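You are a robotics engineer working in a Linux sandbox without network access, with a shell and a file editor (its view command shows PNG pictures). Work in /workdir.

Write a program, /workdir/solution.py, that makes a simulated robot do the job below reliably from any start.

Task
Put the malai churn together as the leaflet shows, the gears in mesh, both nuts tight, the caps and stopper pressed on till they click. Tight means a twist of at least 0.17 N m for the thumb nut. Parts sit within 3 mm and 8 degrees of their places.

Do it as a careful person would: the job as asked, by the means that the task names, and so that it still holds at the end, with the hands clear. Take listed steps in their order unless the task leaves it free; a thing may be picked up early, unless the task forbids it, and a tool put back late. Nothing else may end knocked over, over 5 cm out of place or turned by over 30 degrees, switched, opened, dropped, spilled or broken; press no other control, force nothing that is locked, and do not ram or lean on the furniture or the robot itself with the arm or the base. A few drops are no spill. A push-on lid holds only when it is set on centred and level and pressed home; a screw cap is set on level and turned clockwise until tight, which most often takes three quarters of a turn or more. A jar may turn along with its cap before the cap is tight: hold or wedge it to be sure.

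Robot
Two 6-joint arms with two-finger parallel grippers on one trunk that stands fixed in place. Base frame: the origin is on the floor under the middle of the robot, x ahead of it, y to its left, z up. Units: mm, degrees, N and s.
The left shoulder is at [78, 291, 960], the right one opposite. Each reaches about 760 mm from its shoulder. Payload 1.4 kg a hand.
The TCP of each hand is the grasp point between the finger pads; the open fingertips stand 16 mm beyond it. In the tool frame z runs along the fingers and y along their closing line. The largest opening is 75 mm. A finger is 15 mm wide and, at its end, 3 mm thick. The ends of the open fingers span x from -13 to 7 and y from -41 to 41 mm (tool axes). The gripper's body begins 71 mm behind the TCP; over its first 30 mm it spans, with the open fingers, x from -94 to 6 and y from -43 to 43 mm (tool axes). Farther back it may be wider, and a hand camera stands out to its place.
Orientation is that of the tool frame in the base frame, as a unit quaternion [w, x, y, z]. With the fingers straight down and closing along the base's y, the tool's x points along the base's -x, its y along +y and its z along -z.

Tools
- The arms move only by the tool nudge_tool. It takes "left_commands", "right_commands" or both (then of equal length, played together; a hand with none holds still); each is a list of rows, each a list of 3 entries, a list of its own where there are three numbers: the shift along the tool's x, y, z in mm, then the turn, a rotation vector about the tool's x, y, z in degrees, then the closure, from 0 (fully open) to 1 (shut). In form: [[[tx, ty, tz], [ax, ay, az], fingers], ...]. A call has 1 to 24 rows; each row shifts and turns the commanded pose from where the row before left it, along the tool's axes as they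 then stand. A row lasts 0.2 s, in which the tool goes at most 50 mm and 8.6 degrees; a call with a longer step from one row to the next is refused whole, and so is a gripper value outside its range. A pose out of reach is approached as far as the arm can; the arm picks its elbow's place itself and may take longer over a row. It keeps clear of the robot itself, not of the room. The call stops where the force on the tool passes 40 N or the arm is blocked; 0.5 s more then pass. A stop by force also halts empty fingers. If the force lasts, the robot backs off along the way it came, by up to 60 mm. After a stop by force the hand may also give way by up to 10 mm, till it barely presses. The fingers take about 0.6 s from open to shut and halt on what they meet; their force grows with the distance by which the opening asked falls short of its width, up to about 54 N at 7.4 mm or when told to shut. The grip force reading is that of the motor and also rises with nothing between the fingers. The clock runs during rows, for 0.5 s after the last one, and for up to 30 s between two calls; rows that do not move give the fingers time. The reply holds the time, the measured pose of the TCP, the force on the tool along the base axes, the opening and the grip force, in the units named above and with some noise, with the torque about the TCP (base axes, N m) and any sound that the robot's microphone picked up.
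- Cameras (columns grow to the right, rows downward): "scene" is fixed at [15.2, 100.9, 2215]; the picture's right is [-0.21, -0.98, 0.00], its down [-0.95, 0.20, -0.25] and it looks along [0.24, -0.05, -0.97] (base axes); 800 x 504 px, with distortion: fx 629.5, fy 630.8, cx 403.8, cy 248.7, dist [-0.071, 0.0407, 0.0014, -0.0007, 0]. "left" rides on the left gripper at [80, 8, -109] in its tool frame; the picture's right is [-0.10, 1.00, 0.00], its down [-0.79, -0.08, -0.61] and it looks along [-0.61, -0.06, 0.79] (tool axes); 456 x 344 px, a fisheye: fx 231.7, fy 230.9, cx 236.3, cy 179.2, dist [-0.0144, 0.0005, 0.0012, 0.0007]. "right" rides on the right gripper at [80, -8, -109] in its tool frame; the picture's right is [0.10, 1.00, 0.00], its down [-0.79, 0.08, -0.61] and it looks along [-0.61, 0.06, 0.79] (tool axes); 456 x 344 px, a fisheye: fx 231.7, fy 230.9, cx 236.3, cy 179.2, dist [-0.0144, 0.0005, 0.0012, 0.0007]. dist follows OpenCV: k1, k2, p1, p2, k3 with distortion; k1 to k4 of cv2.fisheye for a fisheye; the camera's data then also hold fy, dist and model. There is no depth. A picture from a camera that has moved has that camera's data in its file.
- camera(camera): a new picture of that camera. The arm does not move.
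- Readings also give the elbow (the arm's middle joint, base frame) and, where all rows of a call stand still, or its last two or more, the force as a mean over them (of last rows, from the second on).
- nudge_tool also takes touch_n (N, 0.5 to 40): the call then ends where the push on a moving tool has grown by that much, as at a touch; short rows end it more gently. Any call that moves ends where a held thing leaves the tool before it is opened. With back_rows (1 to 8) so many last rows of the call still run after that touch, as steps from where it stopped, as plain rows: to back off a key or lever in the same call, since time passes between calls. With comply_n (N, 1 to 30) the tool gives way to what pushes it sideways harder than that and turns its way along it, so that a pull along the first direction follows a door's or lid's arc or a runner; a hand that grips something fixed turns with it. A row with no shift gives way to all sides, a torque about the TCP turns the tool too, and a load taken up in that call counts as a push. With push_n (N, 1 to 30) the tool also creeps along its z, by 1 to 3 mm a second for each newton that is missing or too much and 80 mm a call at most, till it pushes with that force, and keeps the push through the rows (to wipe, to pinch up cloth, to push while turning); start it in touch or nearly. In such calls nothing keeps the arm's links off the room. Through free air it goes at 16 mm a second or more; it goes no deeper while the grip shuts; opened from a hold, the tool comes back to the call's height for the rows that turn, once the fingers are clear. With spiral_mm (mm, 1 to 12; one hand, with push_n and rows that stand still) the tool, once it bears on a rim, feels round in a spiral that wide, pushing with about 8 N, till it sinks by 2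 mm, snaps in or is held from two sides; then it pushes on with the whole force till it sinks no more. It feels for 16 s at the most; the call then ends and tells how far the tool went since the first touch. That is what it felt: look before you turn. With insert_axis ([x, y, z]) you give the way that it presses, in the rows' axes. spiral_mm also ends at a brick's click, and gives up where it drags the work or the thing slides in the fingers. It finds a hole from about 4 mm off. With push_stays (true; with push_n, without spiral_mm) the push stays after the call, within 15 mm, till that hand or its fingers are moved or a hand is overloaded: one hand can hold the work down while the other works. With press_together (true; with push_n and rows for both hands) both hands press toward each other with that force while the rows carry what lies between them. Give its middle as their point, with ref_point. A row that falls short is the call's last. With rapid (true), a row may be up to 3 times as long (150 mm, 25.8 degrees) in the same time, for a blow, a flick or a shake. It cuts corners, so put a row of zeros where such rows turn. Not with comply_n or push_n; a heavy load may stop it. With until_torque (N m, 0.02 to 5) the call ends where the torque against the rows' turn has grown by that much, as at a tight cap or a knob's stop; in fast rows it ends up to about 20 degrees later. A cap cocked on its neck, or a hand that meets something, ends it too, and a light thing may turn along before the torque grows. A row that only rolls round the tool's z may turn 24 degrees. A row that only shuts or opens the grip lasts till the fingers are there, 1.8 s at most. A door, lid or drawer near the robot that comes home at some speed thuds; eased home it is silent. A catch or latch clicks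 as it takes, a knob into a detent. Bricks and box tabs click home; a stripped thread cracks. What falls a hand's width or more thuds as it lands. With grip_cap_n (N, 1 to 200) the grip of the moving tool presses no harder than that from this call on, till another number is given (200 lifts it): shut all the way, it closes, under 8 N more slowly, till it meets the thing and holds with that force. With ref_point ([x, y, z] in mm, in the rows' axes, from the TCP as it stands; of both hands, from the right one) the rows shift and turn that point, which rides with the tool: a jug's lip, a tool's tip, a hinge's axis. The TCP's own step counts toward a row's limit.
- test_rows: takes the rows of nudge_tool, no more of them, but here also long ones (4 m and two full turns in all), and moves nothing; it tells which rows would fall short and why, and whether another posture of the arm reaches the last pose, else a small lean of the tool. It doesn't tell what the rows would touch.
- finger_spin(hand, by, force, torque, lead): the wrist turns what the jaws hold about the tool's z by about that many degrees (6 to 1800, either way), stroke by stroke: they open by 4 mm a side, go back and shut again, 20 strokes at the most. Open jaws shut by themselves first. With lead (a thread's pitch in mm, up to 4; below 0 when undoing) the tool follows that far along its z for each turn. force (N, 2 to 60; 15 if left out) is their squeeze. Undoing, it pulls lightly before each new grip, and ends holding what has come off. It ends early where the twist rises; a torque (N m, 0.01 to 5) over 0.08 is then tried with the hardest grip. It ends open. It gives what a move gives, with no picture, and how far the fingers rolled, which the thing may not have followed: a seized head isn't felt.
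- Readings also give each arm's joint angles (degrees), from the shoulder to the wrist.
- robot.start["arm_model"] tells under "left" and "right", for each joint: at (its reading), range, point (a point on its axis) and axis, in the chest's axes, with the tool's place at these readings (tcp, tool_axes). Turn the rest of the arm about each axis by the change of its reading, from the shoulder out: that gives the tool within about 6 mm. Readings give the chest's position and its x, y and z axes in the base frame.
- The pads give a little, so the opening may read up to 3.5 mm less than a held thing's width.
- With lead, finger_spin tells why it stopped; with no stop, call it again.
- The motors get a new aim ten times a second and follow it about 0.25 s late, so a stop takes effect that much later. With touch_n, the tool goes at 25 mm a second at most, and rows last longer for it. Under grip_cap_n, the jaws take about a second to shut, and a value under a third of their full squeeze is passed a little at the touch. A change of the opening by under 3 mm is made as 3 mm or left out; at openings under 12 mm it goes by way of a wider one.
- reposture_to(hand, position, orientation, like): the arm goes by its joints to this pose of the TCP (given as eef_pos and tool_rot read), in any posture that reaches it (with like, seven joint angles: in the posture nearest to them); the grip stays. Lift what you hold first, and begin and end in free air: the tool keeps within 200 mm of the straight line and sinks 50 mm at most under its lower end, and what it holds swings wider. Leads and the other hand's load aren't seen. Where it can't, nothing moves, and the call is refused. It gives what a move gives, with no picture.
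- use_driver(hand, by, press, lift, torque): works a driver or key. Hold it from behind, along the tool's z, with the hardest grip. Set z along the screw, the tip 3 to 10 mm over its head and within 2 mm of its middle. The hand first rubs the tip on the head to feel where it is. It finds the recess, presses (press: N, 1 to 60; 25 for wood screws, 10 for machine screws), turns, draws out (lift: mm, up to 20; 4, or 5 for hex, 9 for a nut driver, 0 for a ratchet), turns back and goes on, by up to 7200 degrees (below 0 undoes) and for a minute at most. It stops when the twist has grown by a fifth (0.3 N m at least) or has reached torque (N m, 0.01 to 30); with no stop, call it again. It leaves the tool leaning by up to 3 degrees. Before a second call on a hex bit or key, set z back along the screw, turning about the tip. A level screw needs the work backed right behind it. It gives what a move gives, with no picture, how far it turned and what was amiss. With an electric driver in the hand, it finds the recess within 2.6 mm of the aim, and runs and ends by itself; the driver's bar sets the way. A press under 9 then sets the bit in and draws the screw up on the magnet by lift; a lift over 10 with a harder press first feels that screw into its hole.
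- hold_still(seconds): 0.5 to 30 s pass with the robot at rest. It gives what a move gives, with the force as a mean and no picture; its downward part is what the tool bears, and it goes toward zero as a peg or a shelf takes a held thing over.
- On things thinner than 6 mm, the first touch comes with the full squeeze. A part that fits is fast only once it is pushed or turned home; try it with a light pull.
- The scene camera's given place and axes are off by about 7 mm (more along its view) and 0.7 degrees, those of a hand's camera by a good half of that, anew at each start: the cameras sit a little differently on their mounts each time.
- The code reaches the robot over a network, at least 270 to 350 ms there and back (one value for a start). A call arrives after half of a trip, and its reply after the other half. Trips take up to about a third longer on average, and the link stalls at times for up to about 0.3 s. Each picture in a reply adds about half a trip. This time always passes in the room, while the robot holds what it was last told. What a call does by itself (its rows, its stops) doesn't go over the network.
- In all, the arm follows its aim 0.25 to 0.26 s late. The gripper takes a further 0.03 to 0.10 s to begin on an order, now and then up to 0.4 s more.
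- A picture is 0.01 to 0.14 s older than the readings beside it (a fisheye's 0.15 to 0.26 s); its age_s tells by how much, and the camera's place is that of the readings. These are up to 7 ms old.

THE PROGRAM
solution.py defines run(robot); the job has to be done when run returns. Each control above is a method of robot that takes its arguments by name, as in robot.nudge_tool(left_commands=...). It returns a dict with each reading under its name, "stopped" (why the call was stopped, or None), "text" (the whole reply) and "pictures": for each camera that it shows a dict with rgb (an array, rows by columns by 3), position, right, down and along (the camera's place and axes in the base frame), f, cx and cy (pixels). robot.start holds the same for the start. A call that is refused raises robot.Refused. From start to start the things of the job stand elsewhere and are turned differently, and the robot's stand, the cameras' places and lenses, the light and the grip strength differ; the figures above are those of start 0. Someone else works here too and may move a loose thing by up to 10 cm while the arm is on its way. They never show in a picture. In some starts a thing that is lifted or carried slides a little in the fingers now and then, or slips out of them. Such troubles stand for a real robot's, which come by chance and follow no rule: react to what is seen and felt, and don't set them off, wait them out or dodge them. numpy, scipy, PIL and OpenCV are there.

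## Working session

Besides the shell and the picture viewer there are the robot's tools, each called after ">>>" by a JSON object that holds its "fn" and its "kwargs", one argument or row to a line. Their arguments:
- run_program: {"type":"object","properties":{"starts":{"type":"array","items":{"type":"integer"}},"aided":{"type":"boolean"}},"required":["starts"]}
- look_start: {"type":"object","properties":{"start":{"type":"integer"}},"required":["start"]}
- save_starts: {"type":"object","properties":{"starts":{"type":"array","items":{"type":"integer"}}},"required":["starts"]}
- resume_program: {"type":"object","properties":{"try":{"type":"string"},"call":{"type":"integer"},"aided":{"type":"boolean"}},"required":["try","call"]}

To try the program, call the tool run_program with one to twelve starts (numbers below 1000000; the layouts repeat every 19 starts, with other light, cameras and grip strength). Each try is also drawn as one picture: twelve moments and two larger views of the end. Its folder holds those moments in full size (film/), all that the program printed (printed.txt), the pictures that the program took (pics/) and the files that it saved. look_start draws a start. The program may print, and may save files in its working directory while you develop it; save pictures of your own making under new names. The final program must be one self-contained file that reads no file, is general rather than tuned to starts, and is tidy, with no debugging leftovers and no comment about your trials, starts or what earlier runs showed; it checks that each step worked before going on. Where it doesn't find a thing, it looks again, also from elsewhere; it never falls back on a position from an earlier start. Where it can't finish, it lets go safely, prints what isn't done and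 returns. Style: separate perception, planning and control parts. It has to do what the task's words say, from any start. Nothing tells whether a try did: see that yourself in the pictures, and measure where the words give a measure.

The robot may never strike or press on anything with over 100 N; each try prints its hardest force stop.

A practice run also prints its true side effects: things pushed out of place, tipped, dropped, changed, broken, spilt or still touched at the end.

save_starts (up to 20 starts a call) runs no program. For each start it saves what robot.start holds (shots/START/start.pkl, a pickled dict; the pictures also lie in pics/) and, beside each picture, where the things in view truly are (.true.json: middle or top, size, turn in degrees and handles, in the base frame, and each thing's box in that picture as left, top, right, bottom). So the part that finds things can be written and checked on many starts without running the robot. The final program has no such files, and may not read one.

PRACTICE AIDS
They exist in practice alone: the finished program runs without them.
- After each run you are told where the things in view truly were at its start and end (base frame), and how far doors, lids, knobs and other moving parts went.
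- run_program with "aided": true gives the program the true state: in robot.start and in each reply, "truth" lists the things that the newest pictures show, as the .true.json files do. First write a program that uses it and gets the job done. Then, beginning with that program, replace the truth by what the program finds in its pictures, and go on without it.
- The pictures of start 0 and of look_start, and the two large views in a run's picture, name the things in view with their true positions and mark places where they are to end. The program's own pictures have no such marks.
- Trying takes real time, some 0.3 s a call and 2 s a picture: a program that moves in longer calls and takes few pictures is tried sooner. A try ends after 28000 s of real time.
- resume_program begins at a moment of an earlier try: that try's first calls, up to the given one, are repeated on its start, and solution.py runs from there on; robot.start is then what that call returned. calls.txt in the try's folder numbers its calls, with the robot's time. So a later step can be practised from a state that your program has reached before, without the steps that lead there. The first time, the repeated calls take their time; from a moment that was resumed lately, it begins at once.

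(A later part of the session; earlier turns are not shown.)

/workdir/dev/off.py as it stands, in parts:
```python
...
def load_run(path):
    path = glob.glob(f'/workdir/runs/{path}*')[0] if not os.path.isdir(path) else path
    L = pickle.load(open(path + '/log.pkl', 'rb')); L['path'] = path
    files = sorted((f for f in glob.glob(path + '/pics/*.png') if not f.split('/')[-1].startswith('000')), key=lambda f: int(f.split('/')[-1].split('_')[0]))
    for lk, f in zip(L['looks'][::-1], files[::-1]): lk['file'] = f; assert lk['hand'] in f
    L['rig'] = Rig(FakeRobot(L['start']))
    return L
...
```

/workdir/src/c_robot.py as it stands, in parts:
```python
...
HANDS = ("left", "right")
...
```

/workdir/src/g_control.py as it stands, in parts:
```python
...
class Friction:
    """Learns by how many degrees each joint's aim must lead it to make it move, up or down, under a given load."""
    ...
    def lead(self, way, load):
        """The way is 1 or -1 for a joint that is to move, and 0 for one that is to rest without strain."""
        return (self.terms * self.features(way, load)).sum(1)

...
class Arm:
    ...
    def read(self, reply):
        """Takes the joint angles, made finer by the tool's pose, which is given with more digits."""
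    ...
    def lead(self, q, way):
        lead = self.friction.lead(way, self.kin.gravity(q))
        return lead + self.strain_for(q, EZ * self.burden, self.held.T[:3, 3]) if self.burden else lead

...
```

View /workdir/tmp/a.png

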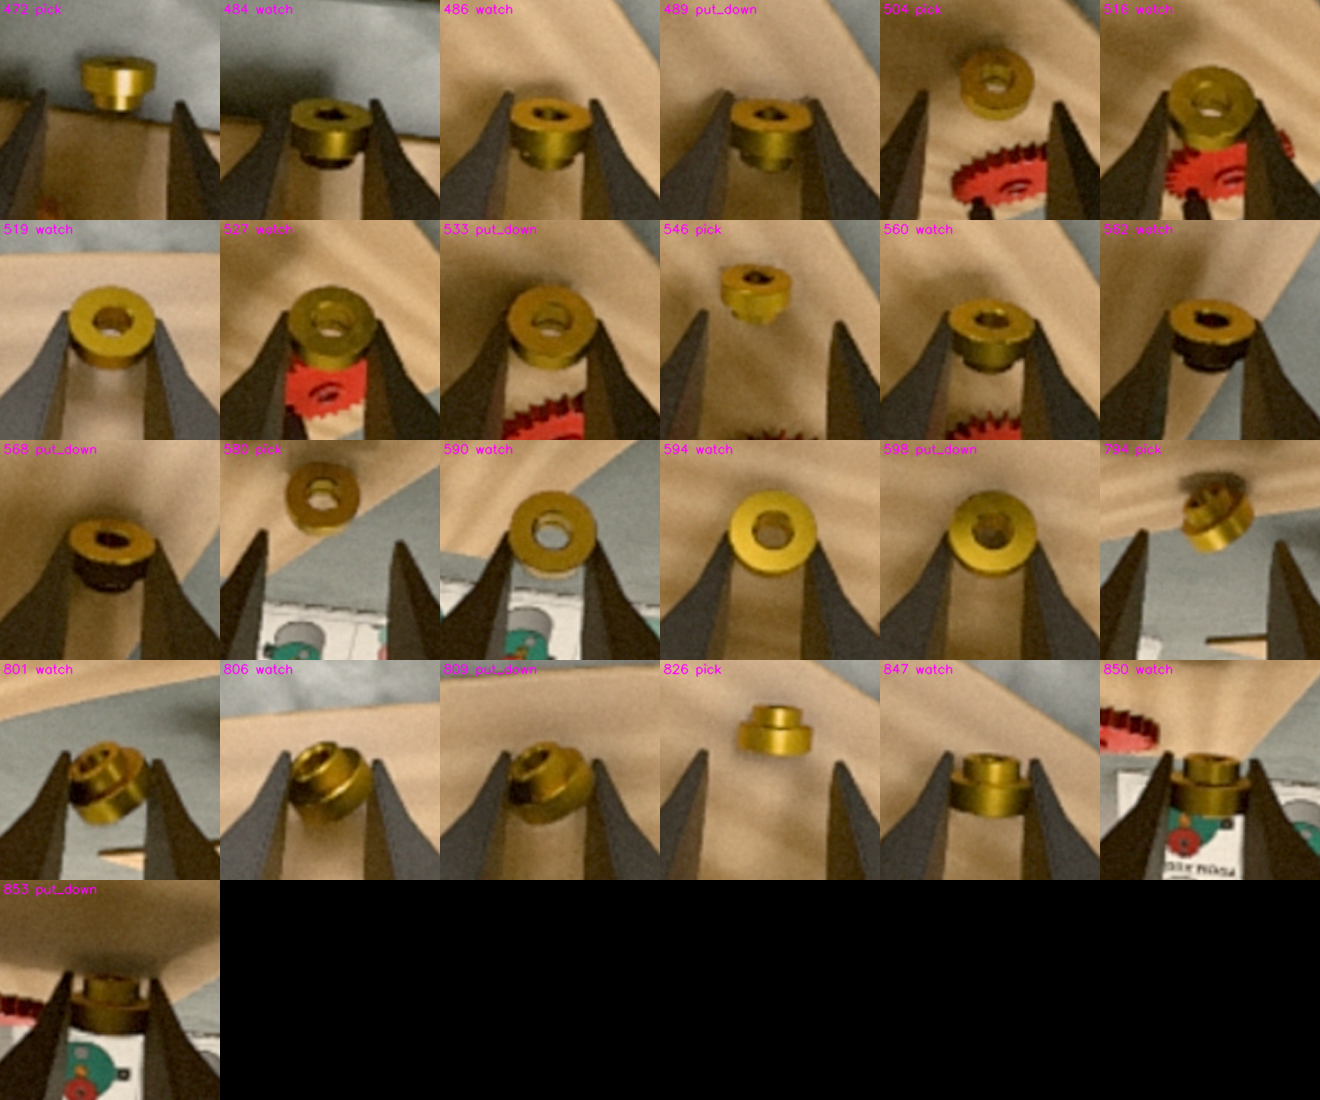

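```bash
cd /workdir; awk -F'[][ ]' '($2>=474 && $2<=482) || ($2>=506 && $2<=514) || ($2>=876 && $2<=900)' runs/022_start5/log.txt | grep -E "trim|hover" | sed -E 's/ +/ /g' | cut -c1-160 | head -44; python3 - <<'EOF'
exec(open('/workdir/dev/off.py').read())
L=load_run('022_start5')
for i in range(519,526):
    n,kw,r=L['calls'][i]
    print(i,n,{k:(v if k!='right_commands' else len(v)) for k,v in kw.items()} if n!='reposture_to' else np.round(kw['position'],1),r.get('right_eef_pos'),r.get('right_joint angles'),r.get('right_ft_force'),(r.get('text') or '')[:0])
for s in L['sends']:
    if s['hand']=='right' and s['by']=='follow' and 440<s['call']<900 and s['goal'] is not None and s['call']%3==0:
        print(s['call'],s['held'],'way',s['way'].round(0),'lead',(s['aims'][-1]-s['r1']).round(2),'miss',(s['q1']-s['goal']).round(2))
EOF
```

```text
[475 41s] trim [4.32 7.42] [-1.61 -1.75 -0.31] [-0.16 -0.87 -0.03] [-0.15 0.01 0.02] [2.4 3.06 1.2 ]
[476 41s] trim [4.54 5.26] [-1.46 -1.06 -0.19] [-0.08 -0.44 -0.11] [-0.27 0.01 0. ] [2.4 3.06 1.2 ]
[477 41s] trim [4.24 4.87] [-1.36 -0.98 -0.17] [ 0. -0.14 -0. ] [-0.15 -0.01 0. ] [2.4 3.06 1.2 ]
[478 41s] trim [4.09 4.95] [-1.33 -1.03 -0.18] [-0.11 -0.4 0.05] [-0.2 0.02 0.01] [2.4 3.06 1.2 ]
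[479 41s] trim [3.85 4.29] [-1.22 -0.86 -0.15] [ 0. -0.3 -0.02] [-0.23 0. 0. ] [2.4 3.06 1.2 ]
[480 41s] trim [3.76 4.2 ] [-1.19 -0.85 -0.15] [-0. -0.37 -0.09] [-0.27 0.01 -0. ] [2.4 3.06 1.2 ]
[481 41s] trim [3.65 4.11] [-1.15 -0.85 -0.15] [-0.01 -0.34 -0. ] [-0.21 0. 0.01] [2.4 3.06 1.2 ]
[507 43s] trim [-3.46 1.99] [ 0.62 -1.06 0.52] [-0.02 -0.59 0.02] [-0.5 0. -0.02] [2.4 3.06 1.2 ]
[508 43s] trim [-4.14 3.01] [ 0.69 -1.43 0.69] [ 0.11 -0.51 -0.01] [-0.29 0.01 -0.08] [2.7 3.06 1.2 ]
[509 43s] trim [-4.32 3.09] [ 0.73 -1.47 0.71] [ 0.17 -0.58 0.01] [-0.33 0.04 -0.17] [3. 3.06 1.2 ]
[510 43s] trim [-4.75 3.09] [ 0.82 -1.53 0.73] [ 0.31 -0.96 0. ] [-0.52 -0. -0.17] [3.3 3.06 1.2 ]
[511 43s] trim [-4.79 3.22] [ 0.82 -1.56 0.74] [ 0.17 -0.76 -0. ] [-0.41 0.01 -0.12] [3.3 3.06 1.2 ]
[512 43s] trim [-4.97 3.25] [ 0.86 -1.58 0.74] [ 0.2 -0.57 -0.03] [-0.28 -0.01 -0.12] [3.3 3.06 1.2 ]
[513 43s] trim [-5.04 3.12] [ 0.88 -1.55 0.72] [ 0.14 -0.62 -0.01] [-0.39 -0.04 -0.04] [3.3 3.06 1.2 ]
[876 85s] hover gap 2.7 miss [1.19 0.73] turn [ 3.98 -4.14 -0.03]
[877 85s] trim [1.19 0.73] [-0.28 0.12 -0.01] [-1.88 1.32 -0.05] [ 0.02 -0.05 0.09] [5. 4.62 1.2 ]
[878 85s] trim [-7.59 -2.66] [ 1.49 -1.15 0.1 ] [ 2.22 -2.49 0.01] [-0.02 0.02 0.02] [4.7 4.32 1.2 ]
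[879 85s] trim [ 5.49 -0.27] [-0.73 1.28 0.03] [-2. 2.89 0.03] [ 0.03 -0.01 -0.01] [4.7 4.32 1.2 ]
[880 85s] trim [-7.83 -1.01] [ 1.26 -1.54 0.06] [ 2.33 -3.08 -0.02] [ 0. 0.05 -0. ] [4.4 4.32 1.2 ]
[881 85s] trim [7.12 0.31] [-1.05 1.54 0.04] [-2.34 2.81 -0.02] [-0.03 -0.05 0. ] [4.4 4.32 1.2 ]
[882 85s] trim [-7.35 -1.5 ] [ 1.27 -1.33 0.08] [ 1.96 -2.82 0.01] [-0.03 0.01 0.01] [4.4 4.32 1.2 ]
[883 85s] trim [ 5.64 -0.79] [-0.66 1.41 0. ] [-1.83 2.97 -0. ] [ 0.07 -0.04 -0.02] [4.4 4.32 1.2 ]
[884 85s] hover gap 2.2 miss [-5.82 -0.51] turn [ 3.84 -1.88 0.2 ]
[885 85s] trim [-5.82 -0.51] [ 0.9 -1.18 0.1 ] [ 1.68 -2.63 0.03] [ 0.02 0.03 -0.03] [4.1 4.32 1.2 ]
[886 85s] trim [ 5.98 -0.67] [-0.73 1.48 0.07] [-2.19 3. 0.02] [ 0.02 -0.03 0.01] [4.1 4.32 1.2 ]
[887 85s] trim [-8.15 -1.72] [ 1.42 -1.46 0.11] [ 2.19 -2.83 -0.01] [ 0. 0.01 -0.04] [3.8 4.32 1.2 ]
[888 85s] trim [ 5.59 -0.54] [-0.69 1.38 0.09] [-2. 2.99 -0.02] [0.03 0.01 0.06] [3.8 4.32 1.2 ]
[889 85s] trim [-7.76 -0.75] [ 1.21 -1.55 0.16] [ 2.5 -2.98 -0.02] [-0.03 -0.06 -0.03] [3.5 4.32 1.2 ]
[890 85s] trim [7.08 1.27] [-1.19 1.36 0.12] [-2.05 3.05 0.03] [ 0.05 0.04 -0. ] [3.5 4.32 1.2 ]
[891 85s] trim [-6.58 0.69] [ 0.82 -1.57 0.14] [ 1.84 -3.06 0. ] [-0.06 -0.04 -0.04] [3.5 4.32 1.2 ]
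[892 85s] hover gap 3.8 miss [6.47 0.57] turn [ 3.49 -4.81 -0.06]
[893 85s] trim [6.47 0.57] [-1. 1.31 -0.07] [-2.06 2.72 -0.02] [0. 0.01 0.02] [3.5 4.32 1.2 ]
[894 85s] trim [-6.67 -0.49] [ 1.01 -1.4 -0.02] [ 2.11 -2.56 0. ] [ 0.07 -0.01 0. ] [3.5 4.32 1.2 ]
[895 85s] trim [6.61 0.86] [-1.06 1.31 0.01] [-2.12 2.73 0.01] [-0.02 -0.01 -0.01] [3.5 4.32 1.2 ]
[896 85s] trim [-6.96 -0.46] [ 1.05 -1.46 0.01] [ 2.14 -2.78 0.05] [0.06 0.01 0.05] [3.5 4.32 1.2 ]
[897 85s] trim [7.16 0.73] [-1.12 1.46 -0.01] [-2.13 2.82 -0.05] [-0.04 -0.03 -0.04] [3.5 4.32 1.2 ]
[898 85s] trim [-6.89 -0.45] [ 1.04 -1.45 0.02] [ 1.88 -2.27 0.02] [0.03 0.02 0.02] [3.5 4.32 1.2 ]
[899 85s] trim [4.86 1.06] [-0.85 0.88 0. ] [-1.51 2.34 -0.03] [ 0.02 0.02 -0.08] [3.5 4.32 1.2 ]
[900 85s] hover gap 6.1 miss [-6.6 0.37] turn [ 0.58 2.58 -0.15]
519 nudge_tool {'right_commands': 6} [368.8, -159.7, 772.5] [-0.9, 38.6, 0.0, 129.6, 9.3, 47.3, 97.4] [-7.7, -4.4, 18.5] 
520 nudge_tool {'right_commands': 7} [370.8, -160.8, 777.3] [-1.7, 38.9, 0.0, 129.0, 10.4, 45.3, 97.5] [-0.8, 0.9, 4.3] 
521 reposture_to [ 370.8 -160.8  777.3] [370.9, -161.2, 777.7] [-1.7, 38.8, 0.0, 129.0, 10.5, 45.2, 97.5] [-0.2, -0.9, 1.2] 
522 nudge_tool {'right_commands': 1, 'grip_cap_n': 200} [370.9, -161.2, 777.7] [-1.7, 38.8, 0.0, 129.0, 10.5, 45.2, 97.5] [0.4, 0.2, 0.6] 
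523 nudge_tool {'right_commands': 7} [371.4, -161.0, 812.0] [-1.7, 31.7, 0.0, 129.0, 17.4, 45.2, 97.6] [3.3, -0.7, -3.9] 
524 nudge_tool {'right_commands': 21} [375.5, -147.6, 856.6] [27.0, 6.9, 0.0, 129.3, 19.4, 106.1, 67.3] [5.7, 2.5, -0.7] 
525 nudge_tool {'right_commands': 6} [376.7, -147.8, 806.0] [27.1, 14.8, 0.0, 134.2, 6.5, 106.5, 67.2] [1.6, 0.2, 2.9] 
486 bush way [ 1.  1.  1. -1. -1. -1.] lead [ 0.79 -0.78  0.36 -0.57 -2.15 -0.24] miss [-0.21  1.54  0.04 -0.12  0.82 -0.57]
492 None way [-1. -1. -1.  1.  1. -1.] lead [ 1.11 -3.23  0.23 -0.32  1.39 -0.43] miss [-0.53  1.38  0.22 -0.65 -0.47 -0.37]
495 None way [-1. -1.  1. -1. -1. -1.] lead [ 0.03 -3.36  0.14  0.02 -1.58 -0.23] miss [-0.6   1.48  0.25 -1.    0.19 -0.59]
501 None way [ 1.  1.  1. -1.  1.  1.] lead [ 0.8  -1.05  0.27  0.19  0.97  0.92] miss [-0.19  1.34  0.08 -1.05  0.03 -0.09]
504 None way [-1.  1. -1. -1. -1. -1.] lead [ 0.   -0.31 -1.49 -0.35 -1.44  0.08] miss [-0.48  0.55 -0.3  -0.39 -0.02 -0.86]
516 bush way [-1. -1. -1.  1. -0. -1.] lead [ 0.26 -0.73 -1.18  1.27 -2.75  1.42] miss [-0.87  0.99 -0.57  0.22  1.37 -0.59]
519 bush way [ 1.  1.  1. -1. -1.  0.] lead [ 1.56  1.65  0.46 -5.32 -2.2   0.62] miss [-0.92 -1.47 -0.19  5.32  0.73 -0.24]
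525 bush way [ 1.  1.  1. -1.  1. -0.] lead [ 0.31  1.12  0.64 -1.13  1.19 -0.12] miss [ 0.33 -1.04 -0.28  0.51 -0.26  0.03]
528 bush way [-0.  1.  1. -1.  1. -0.] lead [-0.1   1.19  0.54 -0.98  1.04 -0.21] miss [ 0.24 -1.08 -0.2   0.34 -0.07  0.07]
540 None way [-1.  1. -1.  1. -1. -1.] lead [-0.55  1.15 -1.26  1.07 -1.48 -1.12] miss [ 0.26 -0.92 -0.43  0.43 -0.04  0.46]
543 None way [ 1.  1.  1. -1.  1.  1.] lead [ 0.31  1.47  0.7  -0.72  1.13  0.71] miss [ 0.28 -1.01 -0.18  0.1  -0.23  0.11]
546 None way [-1.  1.  1. -1. -1.  1.] lead [-0.47  1.5   0.63 -0.76 -1.25  0.53] miss [ 0.15 -0.96 -0.1   0.13 -0.18  0.31]
558 bush way [-0. -1. -1.  1. -0. -0.] lead [ 0.   -1.61 -1.47  1.15 -0.29 -0.29] miss [-0.07 -0.84 -0.13  0.16  0.05  0.07]
570 None way [-1. -1. -1.  1. -0. -1.] lead [-0.31 -1.72 -1.35  1.09 -0.26 -0.74] miss [-0.   -0.78 -0.25  0.24 -0.01 -0.01]
573 None way [-1. -1.  1. -1. -1. -1.] lead [-0.62 -1.36  0.95 -1.25 -1.61 -0.94] miss [ 0.3  -0.62 -0.39  0.39  0.23  0.22]
588 bush way [-1. -1. -1.  1. -0. -0.] lead [-0.02 -1.31 -1.16  0.78 -0.61 -0.34] miss [-0.24 -0.39 -0.3   0.63 -0.09 -0.03]
591 bush way [-1. -1. -1.  1. -0. -0.] lead [-0.38  1.28 -1.44  1.06 -1.3   0.91] miss [ 0.03 -0.61 -0.04  0.18 -0.09 -0.14]
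594 bush way [-1.  1.  1. -1. -1. -1.] lead [-0.33  1.11  0.66 -1.1  -1.28 -0.9 ] miss [-0.03 -0.39 -0.03  0.4  -0.12  0.14]
600 None way [-1. -1. -1.  1.  0. -1.] lead [-0.35 -1.7  -1.23  1.03 -0.15 -0.53] miss [-0.01 -0.36 -0.24  0.21 -0.02 -0.27]
606 None way [-1.  1. -1.  1. -1. -1.] lead [-0.39  1.19 -1.39  1.14 -1.36 -0.88] miss [ 0.05 -0.53 -0.02  0.1  -0.09  0.11]
612 None way [ 1.  1. -1.  1.  1.  1.] lead [ 0.52  1.21 -1.23  0.74  1.31  0.63] miss [ 0.02 -0.42 -0.15  0.41 -0.26  0.19]
618 None way [-1.  1. -1.  1. -1. -1.] lead [-0.31  1.22 -1.43  1.48 -1.36 -1.04] miss [-0.05 -0.4   0.11 -0.46  0.02  0.26]
624 None way [ 1.  1. -1.  1.  1.  1.] lead [ 0.45  1.12 -1.21  0.7   1.21  0.68] miss [ 0.08 -0.3  -0.13  0.45  0.03  0.05]
648 None way [-1. -1.  1.  1. -1.  1.] lead [-0.37 -1.1   1.04  0.76 -1.36  0.69] miss [-0.01  0.02 -0.21  0.25  0.15  0.04]
654 None way [ 1.  1. -1. -1. -1. -1.] lead [ 0.48  1.15 -1.04 -1.02 -1.24 -1.05] miss [-0.    0.13 -0.33  0.07 -0.    0.2 ]
660 None way [-1. -1. -1.  1. -1.  1.] lead [-0.26 -0.99 -1.2   0.69 -1.1   0.85] miss [-0.16 -0.1  -0.07  0.3  -0.13 -0.17]
663 None way [-1. -1.  1. -1. -1. -1.] lead [-0.21 -1.5   0.82 -1.01 -1.01 -0.79] miss [-0.18  0.14  0.14 -0.29 -0.21 -0.12]
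669 None way [ 1. -1.  1. -1.  1.  1.] lead [ 0.36 -1.37  1.21 -1.23  1.12  0.81] miss [ 0.13  0.1  -0.21  0.08  0.08 -0.07]
687 None way [ 1.  1. -1. -1.  1.  1.] lead [ 0.41  1.47 -0.86 -1.3   1.33  0.65] miss [ 0.09 -0.02 -0.31  0.17 -0.03  0.11]
693 None way [ 1. -1.  1. -1. -1. -1.] lead [ 0.56 -1.73  1.19 -1.22 -0.99 -0.85] miss [-0.08  0.27 -0.11  0.01 -0.33 -0.01]
699 None way [-1. -1. -1.  1. -1. -1.] lead [-0.58 -0.88 -1.45  1.11 -1.29 -0.75] miss [ 0.22 -0.24  0.35 -0.24  0.16 -0.09]
765 None way [ 1.  1.  1. -1. -1. -1.] lead [ 0.4   1.15  0.91 -1.26 -1.32 -0.76] miss [ 0.07 -0.13  0.12  0.14  0.06 -0.07]
771 None way [ 1.  1. -1.  1.  1.  1.] lead [ 0.47  1.12 -1.34  1.39  1.45  0.92] miss [ 0.02 -0.1   0.22 -0.46 -0.11 -0.13]
777 None way [-1. -1. -1.  1.  1.  1.] lead [-0.15 -0.94 -1.54  1.2   1.49  1.07] miss [-0.26 -0.15  0.38 -0.27 -0.31 -0.27]
789 None way [-1.  1. -1.  1. -1. -1.] lead [-0.26  1.15 -1.42  1.22 -1.39 -0.94] miss [-0.1  -0.08  0.22 -0.17  0.17  0.17]
801 bush way [-0. -1. -1.  1. -0. -0.] lead [-0.11 -1.38 -1.46  1.36 -0.12 -0.23] miss [ 0.17  0.1   0.23 -0.27 -0.03  0.03]
804 bush way [-1.  1.  1. -1. -1.  1.] lead [-0.23  0.85  0.94 -1.22 -1.3   0.73] miss [-0.05  0.27 -0.12  0.24  0.08  0.08]
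807 bush way [-1.  1.  1. -1. -1.  1.] lead [-0.26  0.91  0.89 -0.82 -1.27  0.76] miss [-0.06  0.23 -0.03 -0.18  0.1  -0.01]
813 None way [-1. -1. -1.  1. -1. -1.] lead [ 0.48 -1.47  0.73 -0.69  1.28 -0.82] miss [ 0.03  0.15  0.21 -0.5   0.03  0.01]
816 None way [-1. -1.  1. -1. -1. -1.] lead [-0.33 -1.4   0.75 -0.8  -0.94 -0.69] miss [-0.01  0.1   0.14 -0.34 -0.22 -0.13]
855 None way [ 1. -1.  1.  1.  1.  1.] lead [ 0.66 -1.4   0.78  1.44  1.64  0.84] miss [-0.15  0.31  0.02 -0.28 -0.34 -0.02]
861 None way [-1.  1.  1. -1. -1. -1.] lead [-0.18  0.98  1.15 -1.37 -0.96 -0.31] miss [-0.03  0.13 -0.31  0.46 -0.14 -0.25]
873 bush way [ 1. -1.  1. -1.  1.  0.] lead [ 0.36 -1.94  0.82 -0.78  1.18  0.17] miss [ 0.14 -0.03  0.1  -0.15  0.1   0.04]
```

```bash
cd /workdir; python3 - <<'EOF'
exec(open('/workdir/dev/off.py').read())
L=load_run('022_start5')
prev=None
for s in L['sends']:
    if s['hand']=='right' and s['call']<476 and (s['call']>395 or s['by']=='follow' and s['call']%4==0):
        print(s['call'],s['by'],s['held'],len(s['aims']),'q',s['r1'].round(0),'lead',(s['aims'][-1]-s['r1']).round(1), 'F',s['force'].round(0))
EOF
```

```text
88 follow None 15 q [  6.  -2. 148.  30. 117.  77.] lead [ 0.2  0.6  0.9 -1.1  1.1  0.3] F [ 0. -1.  2.]
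92 follow None 17 q [  2.  -5. 151.  28.  68. -74.] lead [-0.3 -0.8  0.7 -0.8 -1.3 -1.1] F [ 4.  1. -1.]
96 follow None 21 q [ 30.  23. 117.  44.  92.   1.] lead [ 0.5  1.1  0.9 -1.1  1.2  0.7] F [ 1. -1.  3.]
100 follow None 12 q [ -3.  31. 104.  30. 113.  54.] lead [-0.4  1.3 -1.3 -1.   1.   0.8] F [-7.  1.  1.]
104 follow None 13 q [ -4.  30. 107.  29.  72. -52.] lead [-0.3  1.3 -1.2  0.8 -1.3 -0.8] F [-7.  2.  1.]
108 follow None 13 q [-0. 50. 72. 33. 93.  1.] lead [ 0.4 -2.2  0.8 -1.   1.2  0.8] F [10. -1. -0.]
112 follow None 11 q [ 24.  15. 131.  15. 125.  59.] lead [ 0.3 -1.5  1.  -1.3  1.2  0.6] F [ 5.  1. -2.]
116 follow None 21 q [  8.  13. 135.  13.  60. -56.] lead [-0.3  1.   0.9 -1.1 -1.2 -0.6] F [1. 0. 3.]
120 follow None 9 q [ 15.  -1. 153.  -4.  73. -29.] lead [ 0.4 -0.8  0.9 -1.3  1.1  0.9] F [ 6.  0. -2.]
124 follow None 7 q [ 31.  15. 131.  40. 129.  98.] lead [ 0.2  1.   1.  -1.5  0.9  0.4] F [ 1. -0.  3.]
128 follow None 10 q [ -1.   4. 143.  10. 101.  20.] lead [-0.3 -1.1  0.7 -1.3 -1.  -0.7] F [ 5.  1. -2.]
413 follow None 16 q [  8.  33. 108.  29.  87. -25.] lead [ 1.  -0.3  0.5 -0.4 -2.  -0.1] F [ 1. -1.  3.]
414 open_to None 1 q [  8.  33. 108.  28.  87. -25.] lead [ 1.  -0.2  0.4 -0.3 -1.9 -0.1] F [ 1. -0.  3.]
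416 follow None 6 q [  8.  37. 107.  26.  87. -24.] lead [ 1.2  0.4 -1.2 -2.1 -1.8  1.4] F [-6. -2.  6.]
417 relax None 1 q [  8.  37. 107.  26.  87. -24.] lead [ 0.5 -0.5 -0.6  0.2 -0.5  0.1] F [-2. -0.  1.]
418 trim None 2 q [  8.  37. 107.  26.  87. -24.] lead [ 0.4 -0.5 -0.7  0.  -1.3  0. ] F [-4.  0.  3.]
419 trim None 2 q [  8.  37. 107.  26.  87. -24.] lead [ 0.4 -0.6 -0.6 -0.  -1.4 -0. ] F [-1. -1.  4.]
420 trim None 2 q [  8.  37. 107.  26.  87. -24.] lead [ 0.3 -0.6 -0.6  0.  -1.5 -0. ] F [-3.  0.  3.]
421 trim None 2 q [  7.  37. 107.  26.  87. -24.] lead [ 0.4 -0.5 -0.7  0.1 -1.4  0. ] F [-4.  0.  4.]
422 trim None 2 q [  7.  37. 107.  26.  86. -24.] lead [ 0.4 -0.6 -0.6 -0.1 -1.4 -0.1] F [-4.  0.  5.]
423 trim None 2 q [  7.  37. 107.  26.  86. -24.] lead [ 0.5 -0.6 -0.6  0.  -1.2  0. ] F [-4.  1.  4.]
424 trim None 2 q [  7.  37. 107.  26.  86. -24.] lead [ 0.3 -0.5 -0.6  0.  -1.6 -0. ] F [-3.  1.  4.]
425 shut None 1 q [  7.  37. 107.  26.  86. -24.] lead [ 0.3 -0.5 -0.6  0.  -1.7  0. ] F [-3.  0.  2.]
426 follow ring 7 q [  7.  33. 105.  32.  86. -24.] lead [ 0.1 -3.1 -1.9  1.8 -0.3 -0.1] F [-2.  1. -4.]
428 follow ring 18 q [49. 34. 77. 56. 89. -6.] lead [ 0.8  0.2 -2.5  1.8  1.3  0.8] F [-4. -8. -2.]
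430 follow ring 5 q [49. 36. 78. 54. 89. -6.] lead [ 0.9  0.8 -0.6 -0.3  1.4  1.1] F [ 0. -1.  6.]
431 relax ring 1 q [49. 36. 78. 54. 89. -6.] lead [ 0.5 -0.6 -0.6  0.3 -0.1  0. ] F [-1. -1.  3.]
433 trim ring 2 q [49. 36. 78. 52. 88. -6.] lead [ 0.4 -0.5 -0.7  2.2  0.1 -0. ] F [-0.  0.  2.]
434 trim ring 2 q [49. 36. 78. 52. 88. -6.] lead [ 0.3 -0.5 -0.7  0.7 -0.2 -0. ] F [-1.  0.  1.]
435 trim ring 2 q [49. 36. 78. 52. 88. -6.] lead [ 0.4 -0.6 -0.7  0.6 -0.3 -0. ] F [0. 2. 3.]
436 trim ring 2 q [49. 36. 78. 52. 88. -6.] lead [ 0.3 -0.6 -0.6  0.7 -0.3 -0. ] F [1. 1. 2.]
437 trim ring 2 q [49. 36. 78. 52. 88. -6.] lead [ 0.3 -0.6 -0.6  0.6 -0.3 -0. ] F [1. 1. 2.]
438 trim ring 2 q [49. 36. 78. 52. 88. -6.] lead [ 0.3 -0.6 -0.7  0.7 -0.3 -0. ] F [0. 0. 2.]
439 trim ring 2 q [49. 36. 78. 53. 88. -6.] lead [ 0.3 -0.6 -0.6  0.6 -0.3 -0. ] F [-0. -0.  2.]
441 trim ring 2 q [49. 36. 78. 53. 88. -6.] lead [ 0.4 -0.6 -0.6  0.5 -0.2 -0. ] F [-0. -0.  3.]
442 trim ring 2 q [49. 36. 78. 54. 88. -6.] lead [ 0.2 -0.6 -0.6 -0.4 -0.1 -0.1] F [-0. -0.  2.]
443 trim ring 2 q [49. 36. 78. 52. 88. -6.] lead [ 0.3 -0.6 -0.7  2.  -0.1  0. ] F [1. 1. 2.]
444 trim ring 2 q [49. 36. 78. 52. 88. -6.] lead [ 0.3 -0.6 -0.6  0.8 -0.2 -0. ] F [-2. -1.  1.]
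445 trim ring 2 q [49. 36. 78. 52. 88. -6.] lead [ 0.3 -0.6 -0.6  0.7 -0.2 -0. ] F [-2. -1.  1.]
446 trim ring 2 q [49. 36. 78. 52. 88. -6.] lead [ 0.4 -0.5 -0.6  0.6 -0.2 -0. ] F [1. 1. 3.]
447 trim ring 2 q [49. 36. 78. 52. 88. -6.] lead [ 0.3 -0.5 -0.7  0.7 -0.2 -0. ] F [1. 1. 2.]
449 trim ring 2 q [49. 36. 78. 53. 88. -6.] lead [ 0.3 -0.6 -0.6  0.6 -0.3 -0. ] F [1. 2. 3.]
450 trim ring 2 q [49. 36. 78. 53. 88. -6.] lead [ 0.3 -0.6 -0.7 -0.3 -0.3 -0.1] F [1. 2. 2.]
451 trim ring 2 q [49. 36. 78. 53. 88. -6.] lead [ 0.3 -0.6 -0.7  0.8 -0.2 -0. ] F [2. 3. 2.]
452 trim ring 2 q [49. 36. 79. 53. 88. -6.] lead [ 0.3 -0.6 -0.8 -0.1 -0.2  0.1] F [-0. -0.  2.]
453 trim ring 2 q [49. 36. 79. 53. 88. -6.] lead [ 0.3 -0.6 -0.7  0.7 -0.3 -0. ] F [1. 0. 3.]
454 trim ring 2 q [49. 36. 79. 53. 88. -6.] lead [ 0.3 -0.6 -0.6  0.  -0.3 -0. ] F [1. 2. 2.]
455 trim ring 2 q [49. 36. 79. 53. 88. -6.] lead [ 0.4 -0.6 -0.7  0.5 -0.2 -0. ] F [1. 1. 2.]
457 trim ring 2 q [49. 36. 79. 53. 87. -6.] lead [ 0.3 -0.6 -0.7  0.1  0.3 -0.1] F [2. 0. 2.]
458 trim ring 2 q [49. 36. 79. 53. 88. -6.] lead [ 0.3 -0.6 -0.7  0.5 -0.4 -0. ] F [1. 1. 2.]
459 trim ring 2 q [49. 36. 79. 53. 88. -6.] lead [ 0.3 -0.6 -0.7  0.4 -0.3 -0. ] F [-1. -1.  1.]
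460 trim ring 2 q [49. 36. 79. 53. 88. -6.] lead [ 0.3 -0.6 -0.6  0.3 -0.3 -0. ] F [-0. -0.  1.]
462 dip ring 4 q [49. 38. 79. 53. 88. -6.] lead [ 0.3  0.3 -0.7  0.4 -0.2 -0. ] F [0. 1. 3.]
463 follow ring 6 q [49. 37. 82. 48. 88. -6.] lead [ 0.8 -2.5  0.1 -0.7  1.8  0.9] F [6. 7. 3.]
465 relax ring 1 q [49. 37. 82. 48. 88. -6.] lead [ 0.4 -1.1 -0.7  0.3 -0.1  0. ] F [3. 2. 3.]
466 open_to None 1 q [49. 37. 82. 48. 88. -6.] lead [ 0.4 -1.1 -0.7  0.3 -0.1  0. ] F [-0.  0. -0.]
467 follow None 8 q [48. 36. 76. 57. 88. -7.] lead [ 0.2 -3.1 -2.8  1.9 -0.4 -0.3] F [-1.  0. -3.]
469 follow None 23 q [ 22.  31. 120.  44.  87.  18.] lead [ 0.8 -0.8  0.3 -0.2 -1.7  1. ] F [1. 0. 3.]
470 open_to None 1 q [ 22.  31. 120.  44.  87.  18.] lead [ 0.8 -0.8  0.2 -0.  -1.7  0.9] F [ 1. -0.  3.]
472 follow None 7 q [ 23.  30. 128.  33.  89.  19.] lead [ 1.2 -3.   0.1 -0.7  0.5  1.2] F [ 5.  1. -1.]
473 relax None 1 q [ 22.  30. 128.  33.  89.  19.] lead [ 0.6 -1.1 -0.7  0.1 -0.1  0.1] F [-2. -0.  0.]
474 trim None 2 q [ 22.  30. 128.  33.  88.  19.] lead [ 0.5 -1.  -0.7 -0.2 -0.3  0.1] F [-3.  0.  2.]
475 trim None 2 q [ 22.  30. 128.  33.  88.  19.] lead [ 0.6 -1.  -0.7 -0.3 -0.4  0.1] F [-1. -0.  3.]
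```

```bash
cd /workdir; python3 - <<'EOF'
exec(open('/workdir/dev/off.py').read())
for run in ('022_start5','022_start0','022_start1','022_start2'):
    L=load_run(run)
    for i,(n,kw,r) in enumerate(L['calls']):
        if r.get('stopped') or n=='reposture_to' or 'out of reach' in (r.get('text') or ''):
            print(run,i,n,[k for k in kw][:1],(r.get('stopped') or '')[:170], 'OOR' if 'out of reach' in (r.get('text') or '') else '')
    # residual stats
    for hand in HANDS:
        R=[]
        for s in L['sends']:
            if s['hand']==hand and s['by']=='follow' and s['goal'] is not None and not s['held'] and len(s['aims'])>8:
                R.append(s['q1']-s['goal'])
        R=np.array(R); R=R[np.abs(R).max(1)<5]; print(run,hand,len(R),'rms',np.sqrt((R**2).mean(0)).round(2),'p98',np.percentile(np.abs(R),98,axis=0).round(2))
EOF
grep -n -E "TROUBLE|!!" runs/022_start5/log.txt | head -3 | cut -c1-250; awk -F'[][ ]' '($2>=1486 && $2<=1536)' runs/022_start2/log.txt | grep -E "trim" | sed -E 's/ +/ /g' | cut -c1-160 | head -24
```

```text
022_start5 148 nudge_tool ['left_commands'] stopped in row 8 (left hand): the held thing left the tool; the commanded pose is now the measured one 
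022_start5 149 reposture_to ['hand']  
022_start5 520 nudge_tool ['right_commands'] stopped in row 7 (right hand): the arm was blocked (hand on something outside); the commanded pose is now the measured one 
022_start5 521 reposture_to ['hand']  
022_start5 left 92 rms [0.24 0.51 0.67 0.51 0.26 0.34] p98 [0.62 1.51 2.12 1.08 0.65 0.78]
022_start5 right 112 rms [0.21 0.51 0.3  0.37 0.32 0.24] p98 [0.61 1.38 0.79 1.   1.22 0.62]
022_start0 left 71 rms [0.11 0.19 0.3  0.32 0.21 0.19] p98 [0.23 0.43 0.93 0.81 0.56 0.41]
022_start0 right 35 rms [0.14 0.19 0.28 0.23 0.17 0.15] p98 [0.38 0.5  0.59 0.54 0.42 0.32]
022_start1 left 42 rms [0.15 0.2  0.39 0.29 0.16 0.21] p98 [0.35 0.49 1.13 0.66 0.41 0.51]
022_start1 right 41 rms [0.14 0.14 0.23 0.27 0.18 0.18] p98 [0.27 0.32 0.64 0.6  0.42 0.39]
022_start2 1906 reposture_to ['hand']  
022_start2 2048 reposture_to ['hand']  
022_start2 2191 reposture_to ['hand']  
022_start2 2335 reposture_to ['hand']  
022_start2 left 181 rms [0.36 0.45 0.56 0.45 0.18 0.3 ] p98 [0.84 1.09 1.35 0.87 0.38 0.68]
022_start2 right 193 rms [0.24 0.61 0.67 0.58 0.28 0.41] p98 [0.69 1.5  1.72 1.62 0.69 0.82]
22:[149 28s]    !! stopped in row 8 (left hand): the held thing left the tool; the commanded pose is now the measured one None
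23:[150 28s] TROUBLE the left arm fell short: stopped in row 8 (left hand): the held thing left the tool; the commanded pose is now the measured one ck_150 rss 282
367:[521 43s]    !! stopped in row 7 (right hand): the arm was blocked (hand on something outside); the commanded pose is now the measured one None
[1489 88s] trim [ 3.46 -0.33] [-0.76 0.32 -0. ] [-0.83 -0. 0.04] [-0.04 -0.05 0.44] [2.01 1.67 1.62]
[1490 88s] trim [ 2.2 -0.29] [-0.48 0.22 -0. ] [-0.15 -0.02 -0.02] [-0.01 -0.1 0.19] [1.94 1.97 1.62]
[1491 88s] trim [ 2.28 -0.23] [-0.5 0.21 -0. ] [-0.38 0.02 -0.01] [ 0. -0.24 0.43] [2.24 2.21 1.62]
[1492 88s] trim [ 2.28 -0.18] [-0.5 0.2 -0. ] [-0.49 -0.01 0.02] [ 0.1 -0.29 0.53] [2.36 2.41 1.62]
[1493 88s] trim [ 2.36 -1. ] [-0.48 0.46 -0.01] [ 0.07 0.03 -0.01] [-0.06 0. -0.02] [2.37 2.61 1.62]
[1494 88s] trim [ 2.48 -0.41] [-0.53 0.28 -0. ] [-0.64 0.01 0.03] [ 0.18 -0.39 0.67] [2.67 2.91 1.62]
[1495 88s] trim [ 2.5 -1.85] [-0.47 0.73 -0.02] [-0.32 0.29 -0.01] [ 0.11 -0.19 0.36] [2.56 3.18 1.62]
[1504 88s] trim [2.13 1.1 ] [-0.52 0.14 -0.01] [-1.53 0.82 0.02] [-0.06 0.03 0.02] [2.72 3.48 1.62]
[1505 88s] trim [-5. -0.64] [ 0.95 -0.83 -0.06] [ 1.05 -1.9 -0.01] [ 0.1 -0.02 0.04] [2.42 3.18 1.62]
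[1506 88s] trim [ 3.03 -2.95] [-0.12 1.32 0.03] [-1.32 1.93 -0.02] [-0.04 -0.01 0.05] [2.42 3.18 1.62]
[1507 88s] trim [-5.39 -1.38] [ 1.12 -0.71 0.03] [ 1.44 -2.07 0.04] [-0.15 -0.06 0.28] [2.12 3.18 1.62]
[1508 88s] trim [ 4.14 -0.87] [-0.6 0.98 -0.16] [-1.41 1.66 -0. ] [-0.09 0.03 0.01] [2.12 2.88 1.62]
[1509 88s] trim [-4.39 0. ] [ 0.76 -0.9 -0.22] [ 0.52 -2.18 -0.04] [-0.03 -0.04 0.16] [1.82 2.88 1.62]
[1510 88s] trim [ 2.1 -3.32] [ 0.09 1.17 -0.22] [-0.01 1.89 0.04] [ 0.32 -0.01 0.21] [2.06 2.88 1.62]
[1512 89s] trim [ 0.11 -0.51] [ 0.05 0.14 -0.01] [-0.01 0.3 -0. ] [-0.09 0.05 0.22] [2.17 2.88 1.62]
[1513 89s] trim [0.08 1.52] [-0.22 -0.38 -0.09] [-1.09 -1.39 0. ] [ 0.17 -0.08 0.03] [2.23 2.72 1.62]
[1514 89s] trim [-0.29 -5.92] [0.87 1.4 0.07] [ 0.8 1.7 -0.05] [-0.29 0.06 0.01] [1.93 2.42 1.62]
[1515 89s] trim [-2.01 2.33] [ 0.03 -1. -0.15] [ 0.02 -2.07 0.02] [-0.09 -0.04 0.03] [1.93 2.42 1.62]
[1516 89s] trim [ 1.74 -2.26] [ 0.01 0.84 -0.23] [-0.02 1.56 -0.01] [ 0.34 0.02 -0.02] [1.93 2.42 1.62]
[1517 89s] trim [ 0.12 -0.42] [0.04 0.14 0.06] [-0.07 0.19 0.02] [-0.02 -0.08 0.52] [1.93 2.42 1.62]
[1518 89s] trim [1.48 1.56] [-0.47 -0.09 0.02] [-1.02 -0.39 -0.02] [-0.12 0.02 0.41] [1.93 2.37 1.62]
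[1520 89s] trim [-0.65 -0.78] [ 0.22 0.06 -0. ] [0.02 0.25 0.03] [ 0.17 -0.05 0.24] [1.63 2.07 1.62]
[1521 89s] trim [ 0.65 -0.34] [-0.07 0.23 0.11] [-0.44 0.1 0.01] [-0. 0.01 0.08] [1.83 1.88 1.62]
[1522 89s] trim [-0.74 -1. ] [0.26 0.12 0.1 ] [ 0.02 0.09 -0.06] [ 0.01 -0. 0.09] [1.53 2.01 1.62]
```

```bash
cd /workdir; python3 - <<'EOF'
exec(open('/workdir/dev/off.py').read())
L=load_run('022_start2')
for hand in HANDS:
    R=[]
    for s in L['sends']:
        if s['hand']==hand and s['by']=='follow' and s['goal'] is not None and len(s['aims'])>8 and np.abs(s['q1']-s['goal']).max()<5:
            F=Friction(); lead=F.lead(s['way'],s['load1'])
            R.append(np.r_[s['call'],(s['aims'][-1]-s['r1'])-lead,s['terms'][:,3], s['terms'][:,0]])
    R=np.array(R)
    for k in range(0,len(R),22):
        B=R[k:k+22]; print(hand,int(B[0,0]),'lead-usual mean',B[:,1:7].mean(0).round(1),'sd',B[:,1:7].std(0).round(1),'bias',B[-1,7:13].round(1))
EOF
```

```text
left 0 lead-usual mean [ 0.  -0.1  0.2 -0.   0.1  0.1] sd [0.1 0.6 0.6 0.6 0.5 0.5] bias [ 0.  -0.  -0.3  0.2 -0.   0.1]
left 88 lead-usual mean [ 0.   0.4 -0.3  0.2  0.1  0.2] sd [0.2 0.9 1.  1.1 0.6 0.5] bias [ 0.   0.  -0.5  0.1  0.   0.1]
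left 403 lead-usual mean [ 0.3 -0.3 -0.1  0.2  0.2  0.2] sd [0.1 0.4 0.4 0.4 0.1 0.2] bias [ 0.1 -0.1 -0.3  0.1  0.2  0.2]
left 578 lead-usual mean [ 0.3  0.2 -0.6  0.6  0.1  0.5] sd [0.2 0.3 0.5 0.3 0.1 0.2] bias [ 0.3  0.2 -0.8  0.5  0.1  0.5]
left 1874 lead-usual mean [ 0.4  0.4 -0.9  0.7  0.2  0.5] sd [0.2 0.3 0.4 0.3 0.2 0.3] bias [ 0.4  0.4 -1.1  0.7  0.2  0.5]
left 1991 lead-usual mean [ 0.4  0.4 -0.9  0.6  0.1  0.6] sd [0.3 0.4 0.6 0.2 0.2 0.3] bias [ 0.5  0.3 -1.1  0.6  0.1  0.6]
left 2130 lead-usual mean [ 0.5  0.5 -0.9  0.5  0.2  0.8] sd [0.3 0.4 0.4 0.2 0.2 0.3] bias [ 0.5  0.3 -1.2  0.5  0.2  0.8]
left 2270 lead-usual mean [ 0.6  0.6 -0.9  0.4  0.2  1. ] sd [0.4 0.5 0.6 0.3 0.2 0.4] bias [ 0.7  0.4 -1.2  0.4  0.2  1. ]
left 2408 lead-usual mean [ 0.7  0.5 -0.7  0.3  0.1  0.9] sd [0.4 0.6 0.6 0.3 0.2 0.3] bias [ 0.7  0.3 -1.1  0.3  0.1  0.9]
right 1 lead-usual mean [-0.   0.2 -0.3  0.1  0.  -0.1] sd [0.2 0.2 0.2 0.2 0.2 0.2] bias [-0.   0.2 -0.6  0.1  0.  -0.1]
right 109 lead-usual mean [-0.1  0.1 -0.4  0.1 -0.1 -0.3] sd [0.2 0.5 0.3 0.3 0.5 0.4] bias [-0.1  0.2 -0.6  0.1  0.  -0.2]
right 820 lead-usual mean [ 0.   0.4 -0.4  0.1 -0.1 -0.3] sd [0.3 0.6 0.6 0.7 0.6 0.7] bias [-0.1  0.2 -0.5 -0.1  0.  -0.2]
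right 1096 lead-usual mean [-0.3  0.2 -0.2 -0.3  0.1 -0.6] sd [0.3 0.6 0.8 1.  0.4 0.5] bias [-0.2  0.4 -0.6 -0.1  0.1 -0.4]
right 1177 lead-usual mean [-0.2  0.1 -0.3  0.1  0.1 -0.3] sd [0.4 0.5 1.  1.  0.8 0.7] bias [-0.2  0.2 -0.6 -0.   0.1 -0.4]
right 1343 lead-usual mean [-0.2  0.5 -0.  -0.2  0.1 -0.2] sd [0.2 0.3 0.3 0.3 0.4 0.4] bias [-0.2  0.2 -0.6 -0.   0.1 -0.4]
right 1430 lead-usual mean [-0.2  1.2 -1.1  0.6  0.2  0.2] sd [0.2 1.1 0.7 0.5 0.3 0.5] bias [-0.2  0.3 -0.7  0.2  0.2 -0.4]
right 1601 lead-usual mean [-0.2  1.2 -1.3  0.7  0.3 -0.1] sd [0.2 0.2 0.2 0.2 0.4 0.5] bias [-0.2  0.3 -0.7  0.2  0.2 -0.4]
right 1701 lead-usual mean [-0.2  1.5 -1.8  0.9  0.4  0. ] sd [0.4 0.3 0.4 0.5 0.4 0.5] bias [-0.3  0.4 -0.8  0.3  0.2 -0.4]
right 1823 lead-usual mean [ 0.   1.4 -1.6  0.5  0.7 -0.1] sd [0.5 0.2 0.5 0.5 0.3 0.6] bias [-0.3  0.4 -0.8  0.3  0.2 -0.4]
right 1901 lead-usual mean [ 0.1 -0.1 -0.  -0.   0.  -0.1] sd [0.3 0.8 0.6 0.6 0.5 0.6] bias [-0.3  0.2 -0.6  0.1  0.2 -0.3]
right 2000 lead-usual mean [ 0.  -0.1 -0.   0.1 -0.1 -0.1] sd [0.2 0.2 0.5 0.5 0.5 0.5] bias [-0.3  0.1 -0.4  0.1  0.1 -0.2]
right 2100 lead-usual mean [ 0.  -0.2  0.   0.1 -0.   0.2] sd [0.1 0.2 0.3 0.2 0.2 0.2] bias [-0.3  0.1 -0.4  0.1  0.1 -0.2]
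right 2178 lead-usual mean [ 0.1 -0.2  0.2 -0.1 -0.2 -0. ] sd [0.2 0.2 0.5 0.6 0.5 0.5] bias [-0.3  0.  -0.4  0.1  0.1 -0.1]
right 2261 lead-usual mean [ 0.1 -0.2  0.2 -0.1 -0.   0.1] sd [0.2 0.2 0.4 0.5 0.3 0.3] bias [-0.3  0.  -0.4  0.1  0.1 -0.1]
right 2350 lead-usual mean [-0.  -0.2  0.1 -0.1 -0.1 -0. ] sd [0.2 0.2 0.3 0.3 0.5 0.5] bias [-0.3 -0.  -0.3  0.1  0.1 -0.1]
right 2438 lead-usual mean [-0.1 -0.  -0.1  0.1 -0.   0. ] sd [0.1 0.2 0.4 0.3 0.2 0.2] bias [-0.3 -0.  -0.3  0.1  0.1 -0.1]
```

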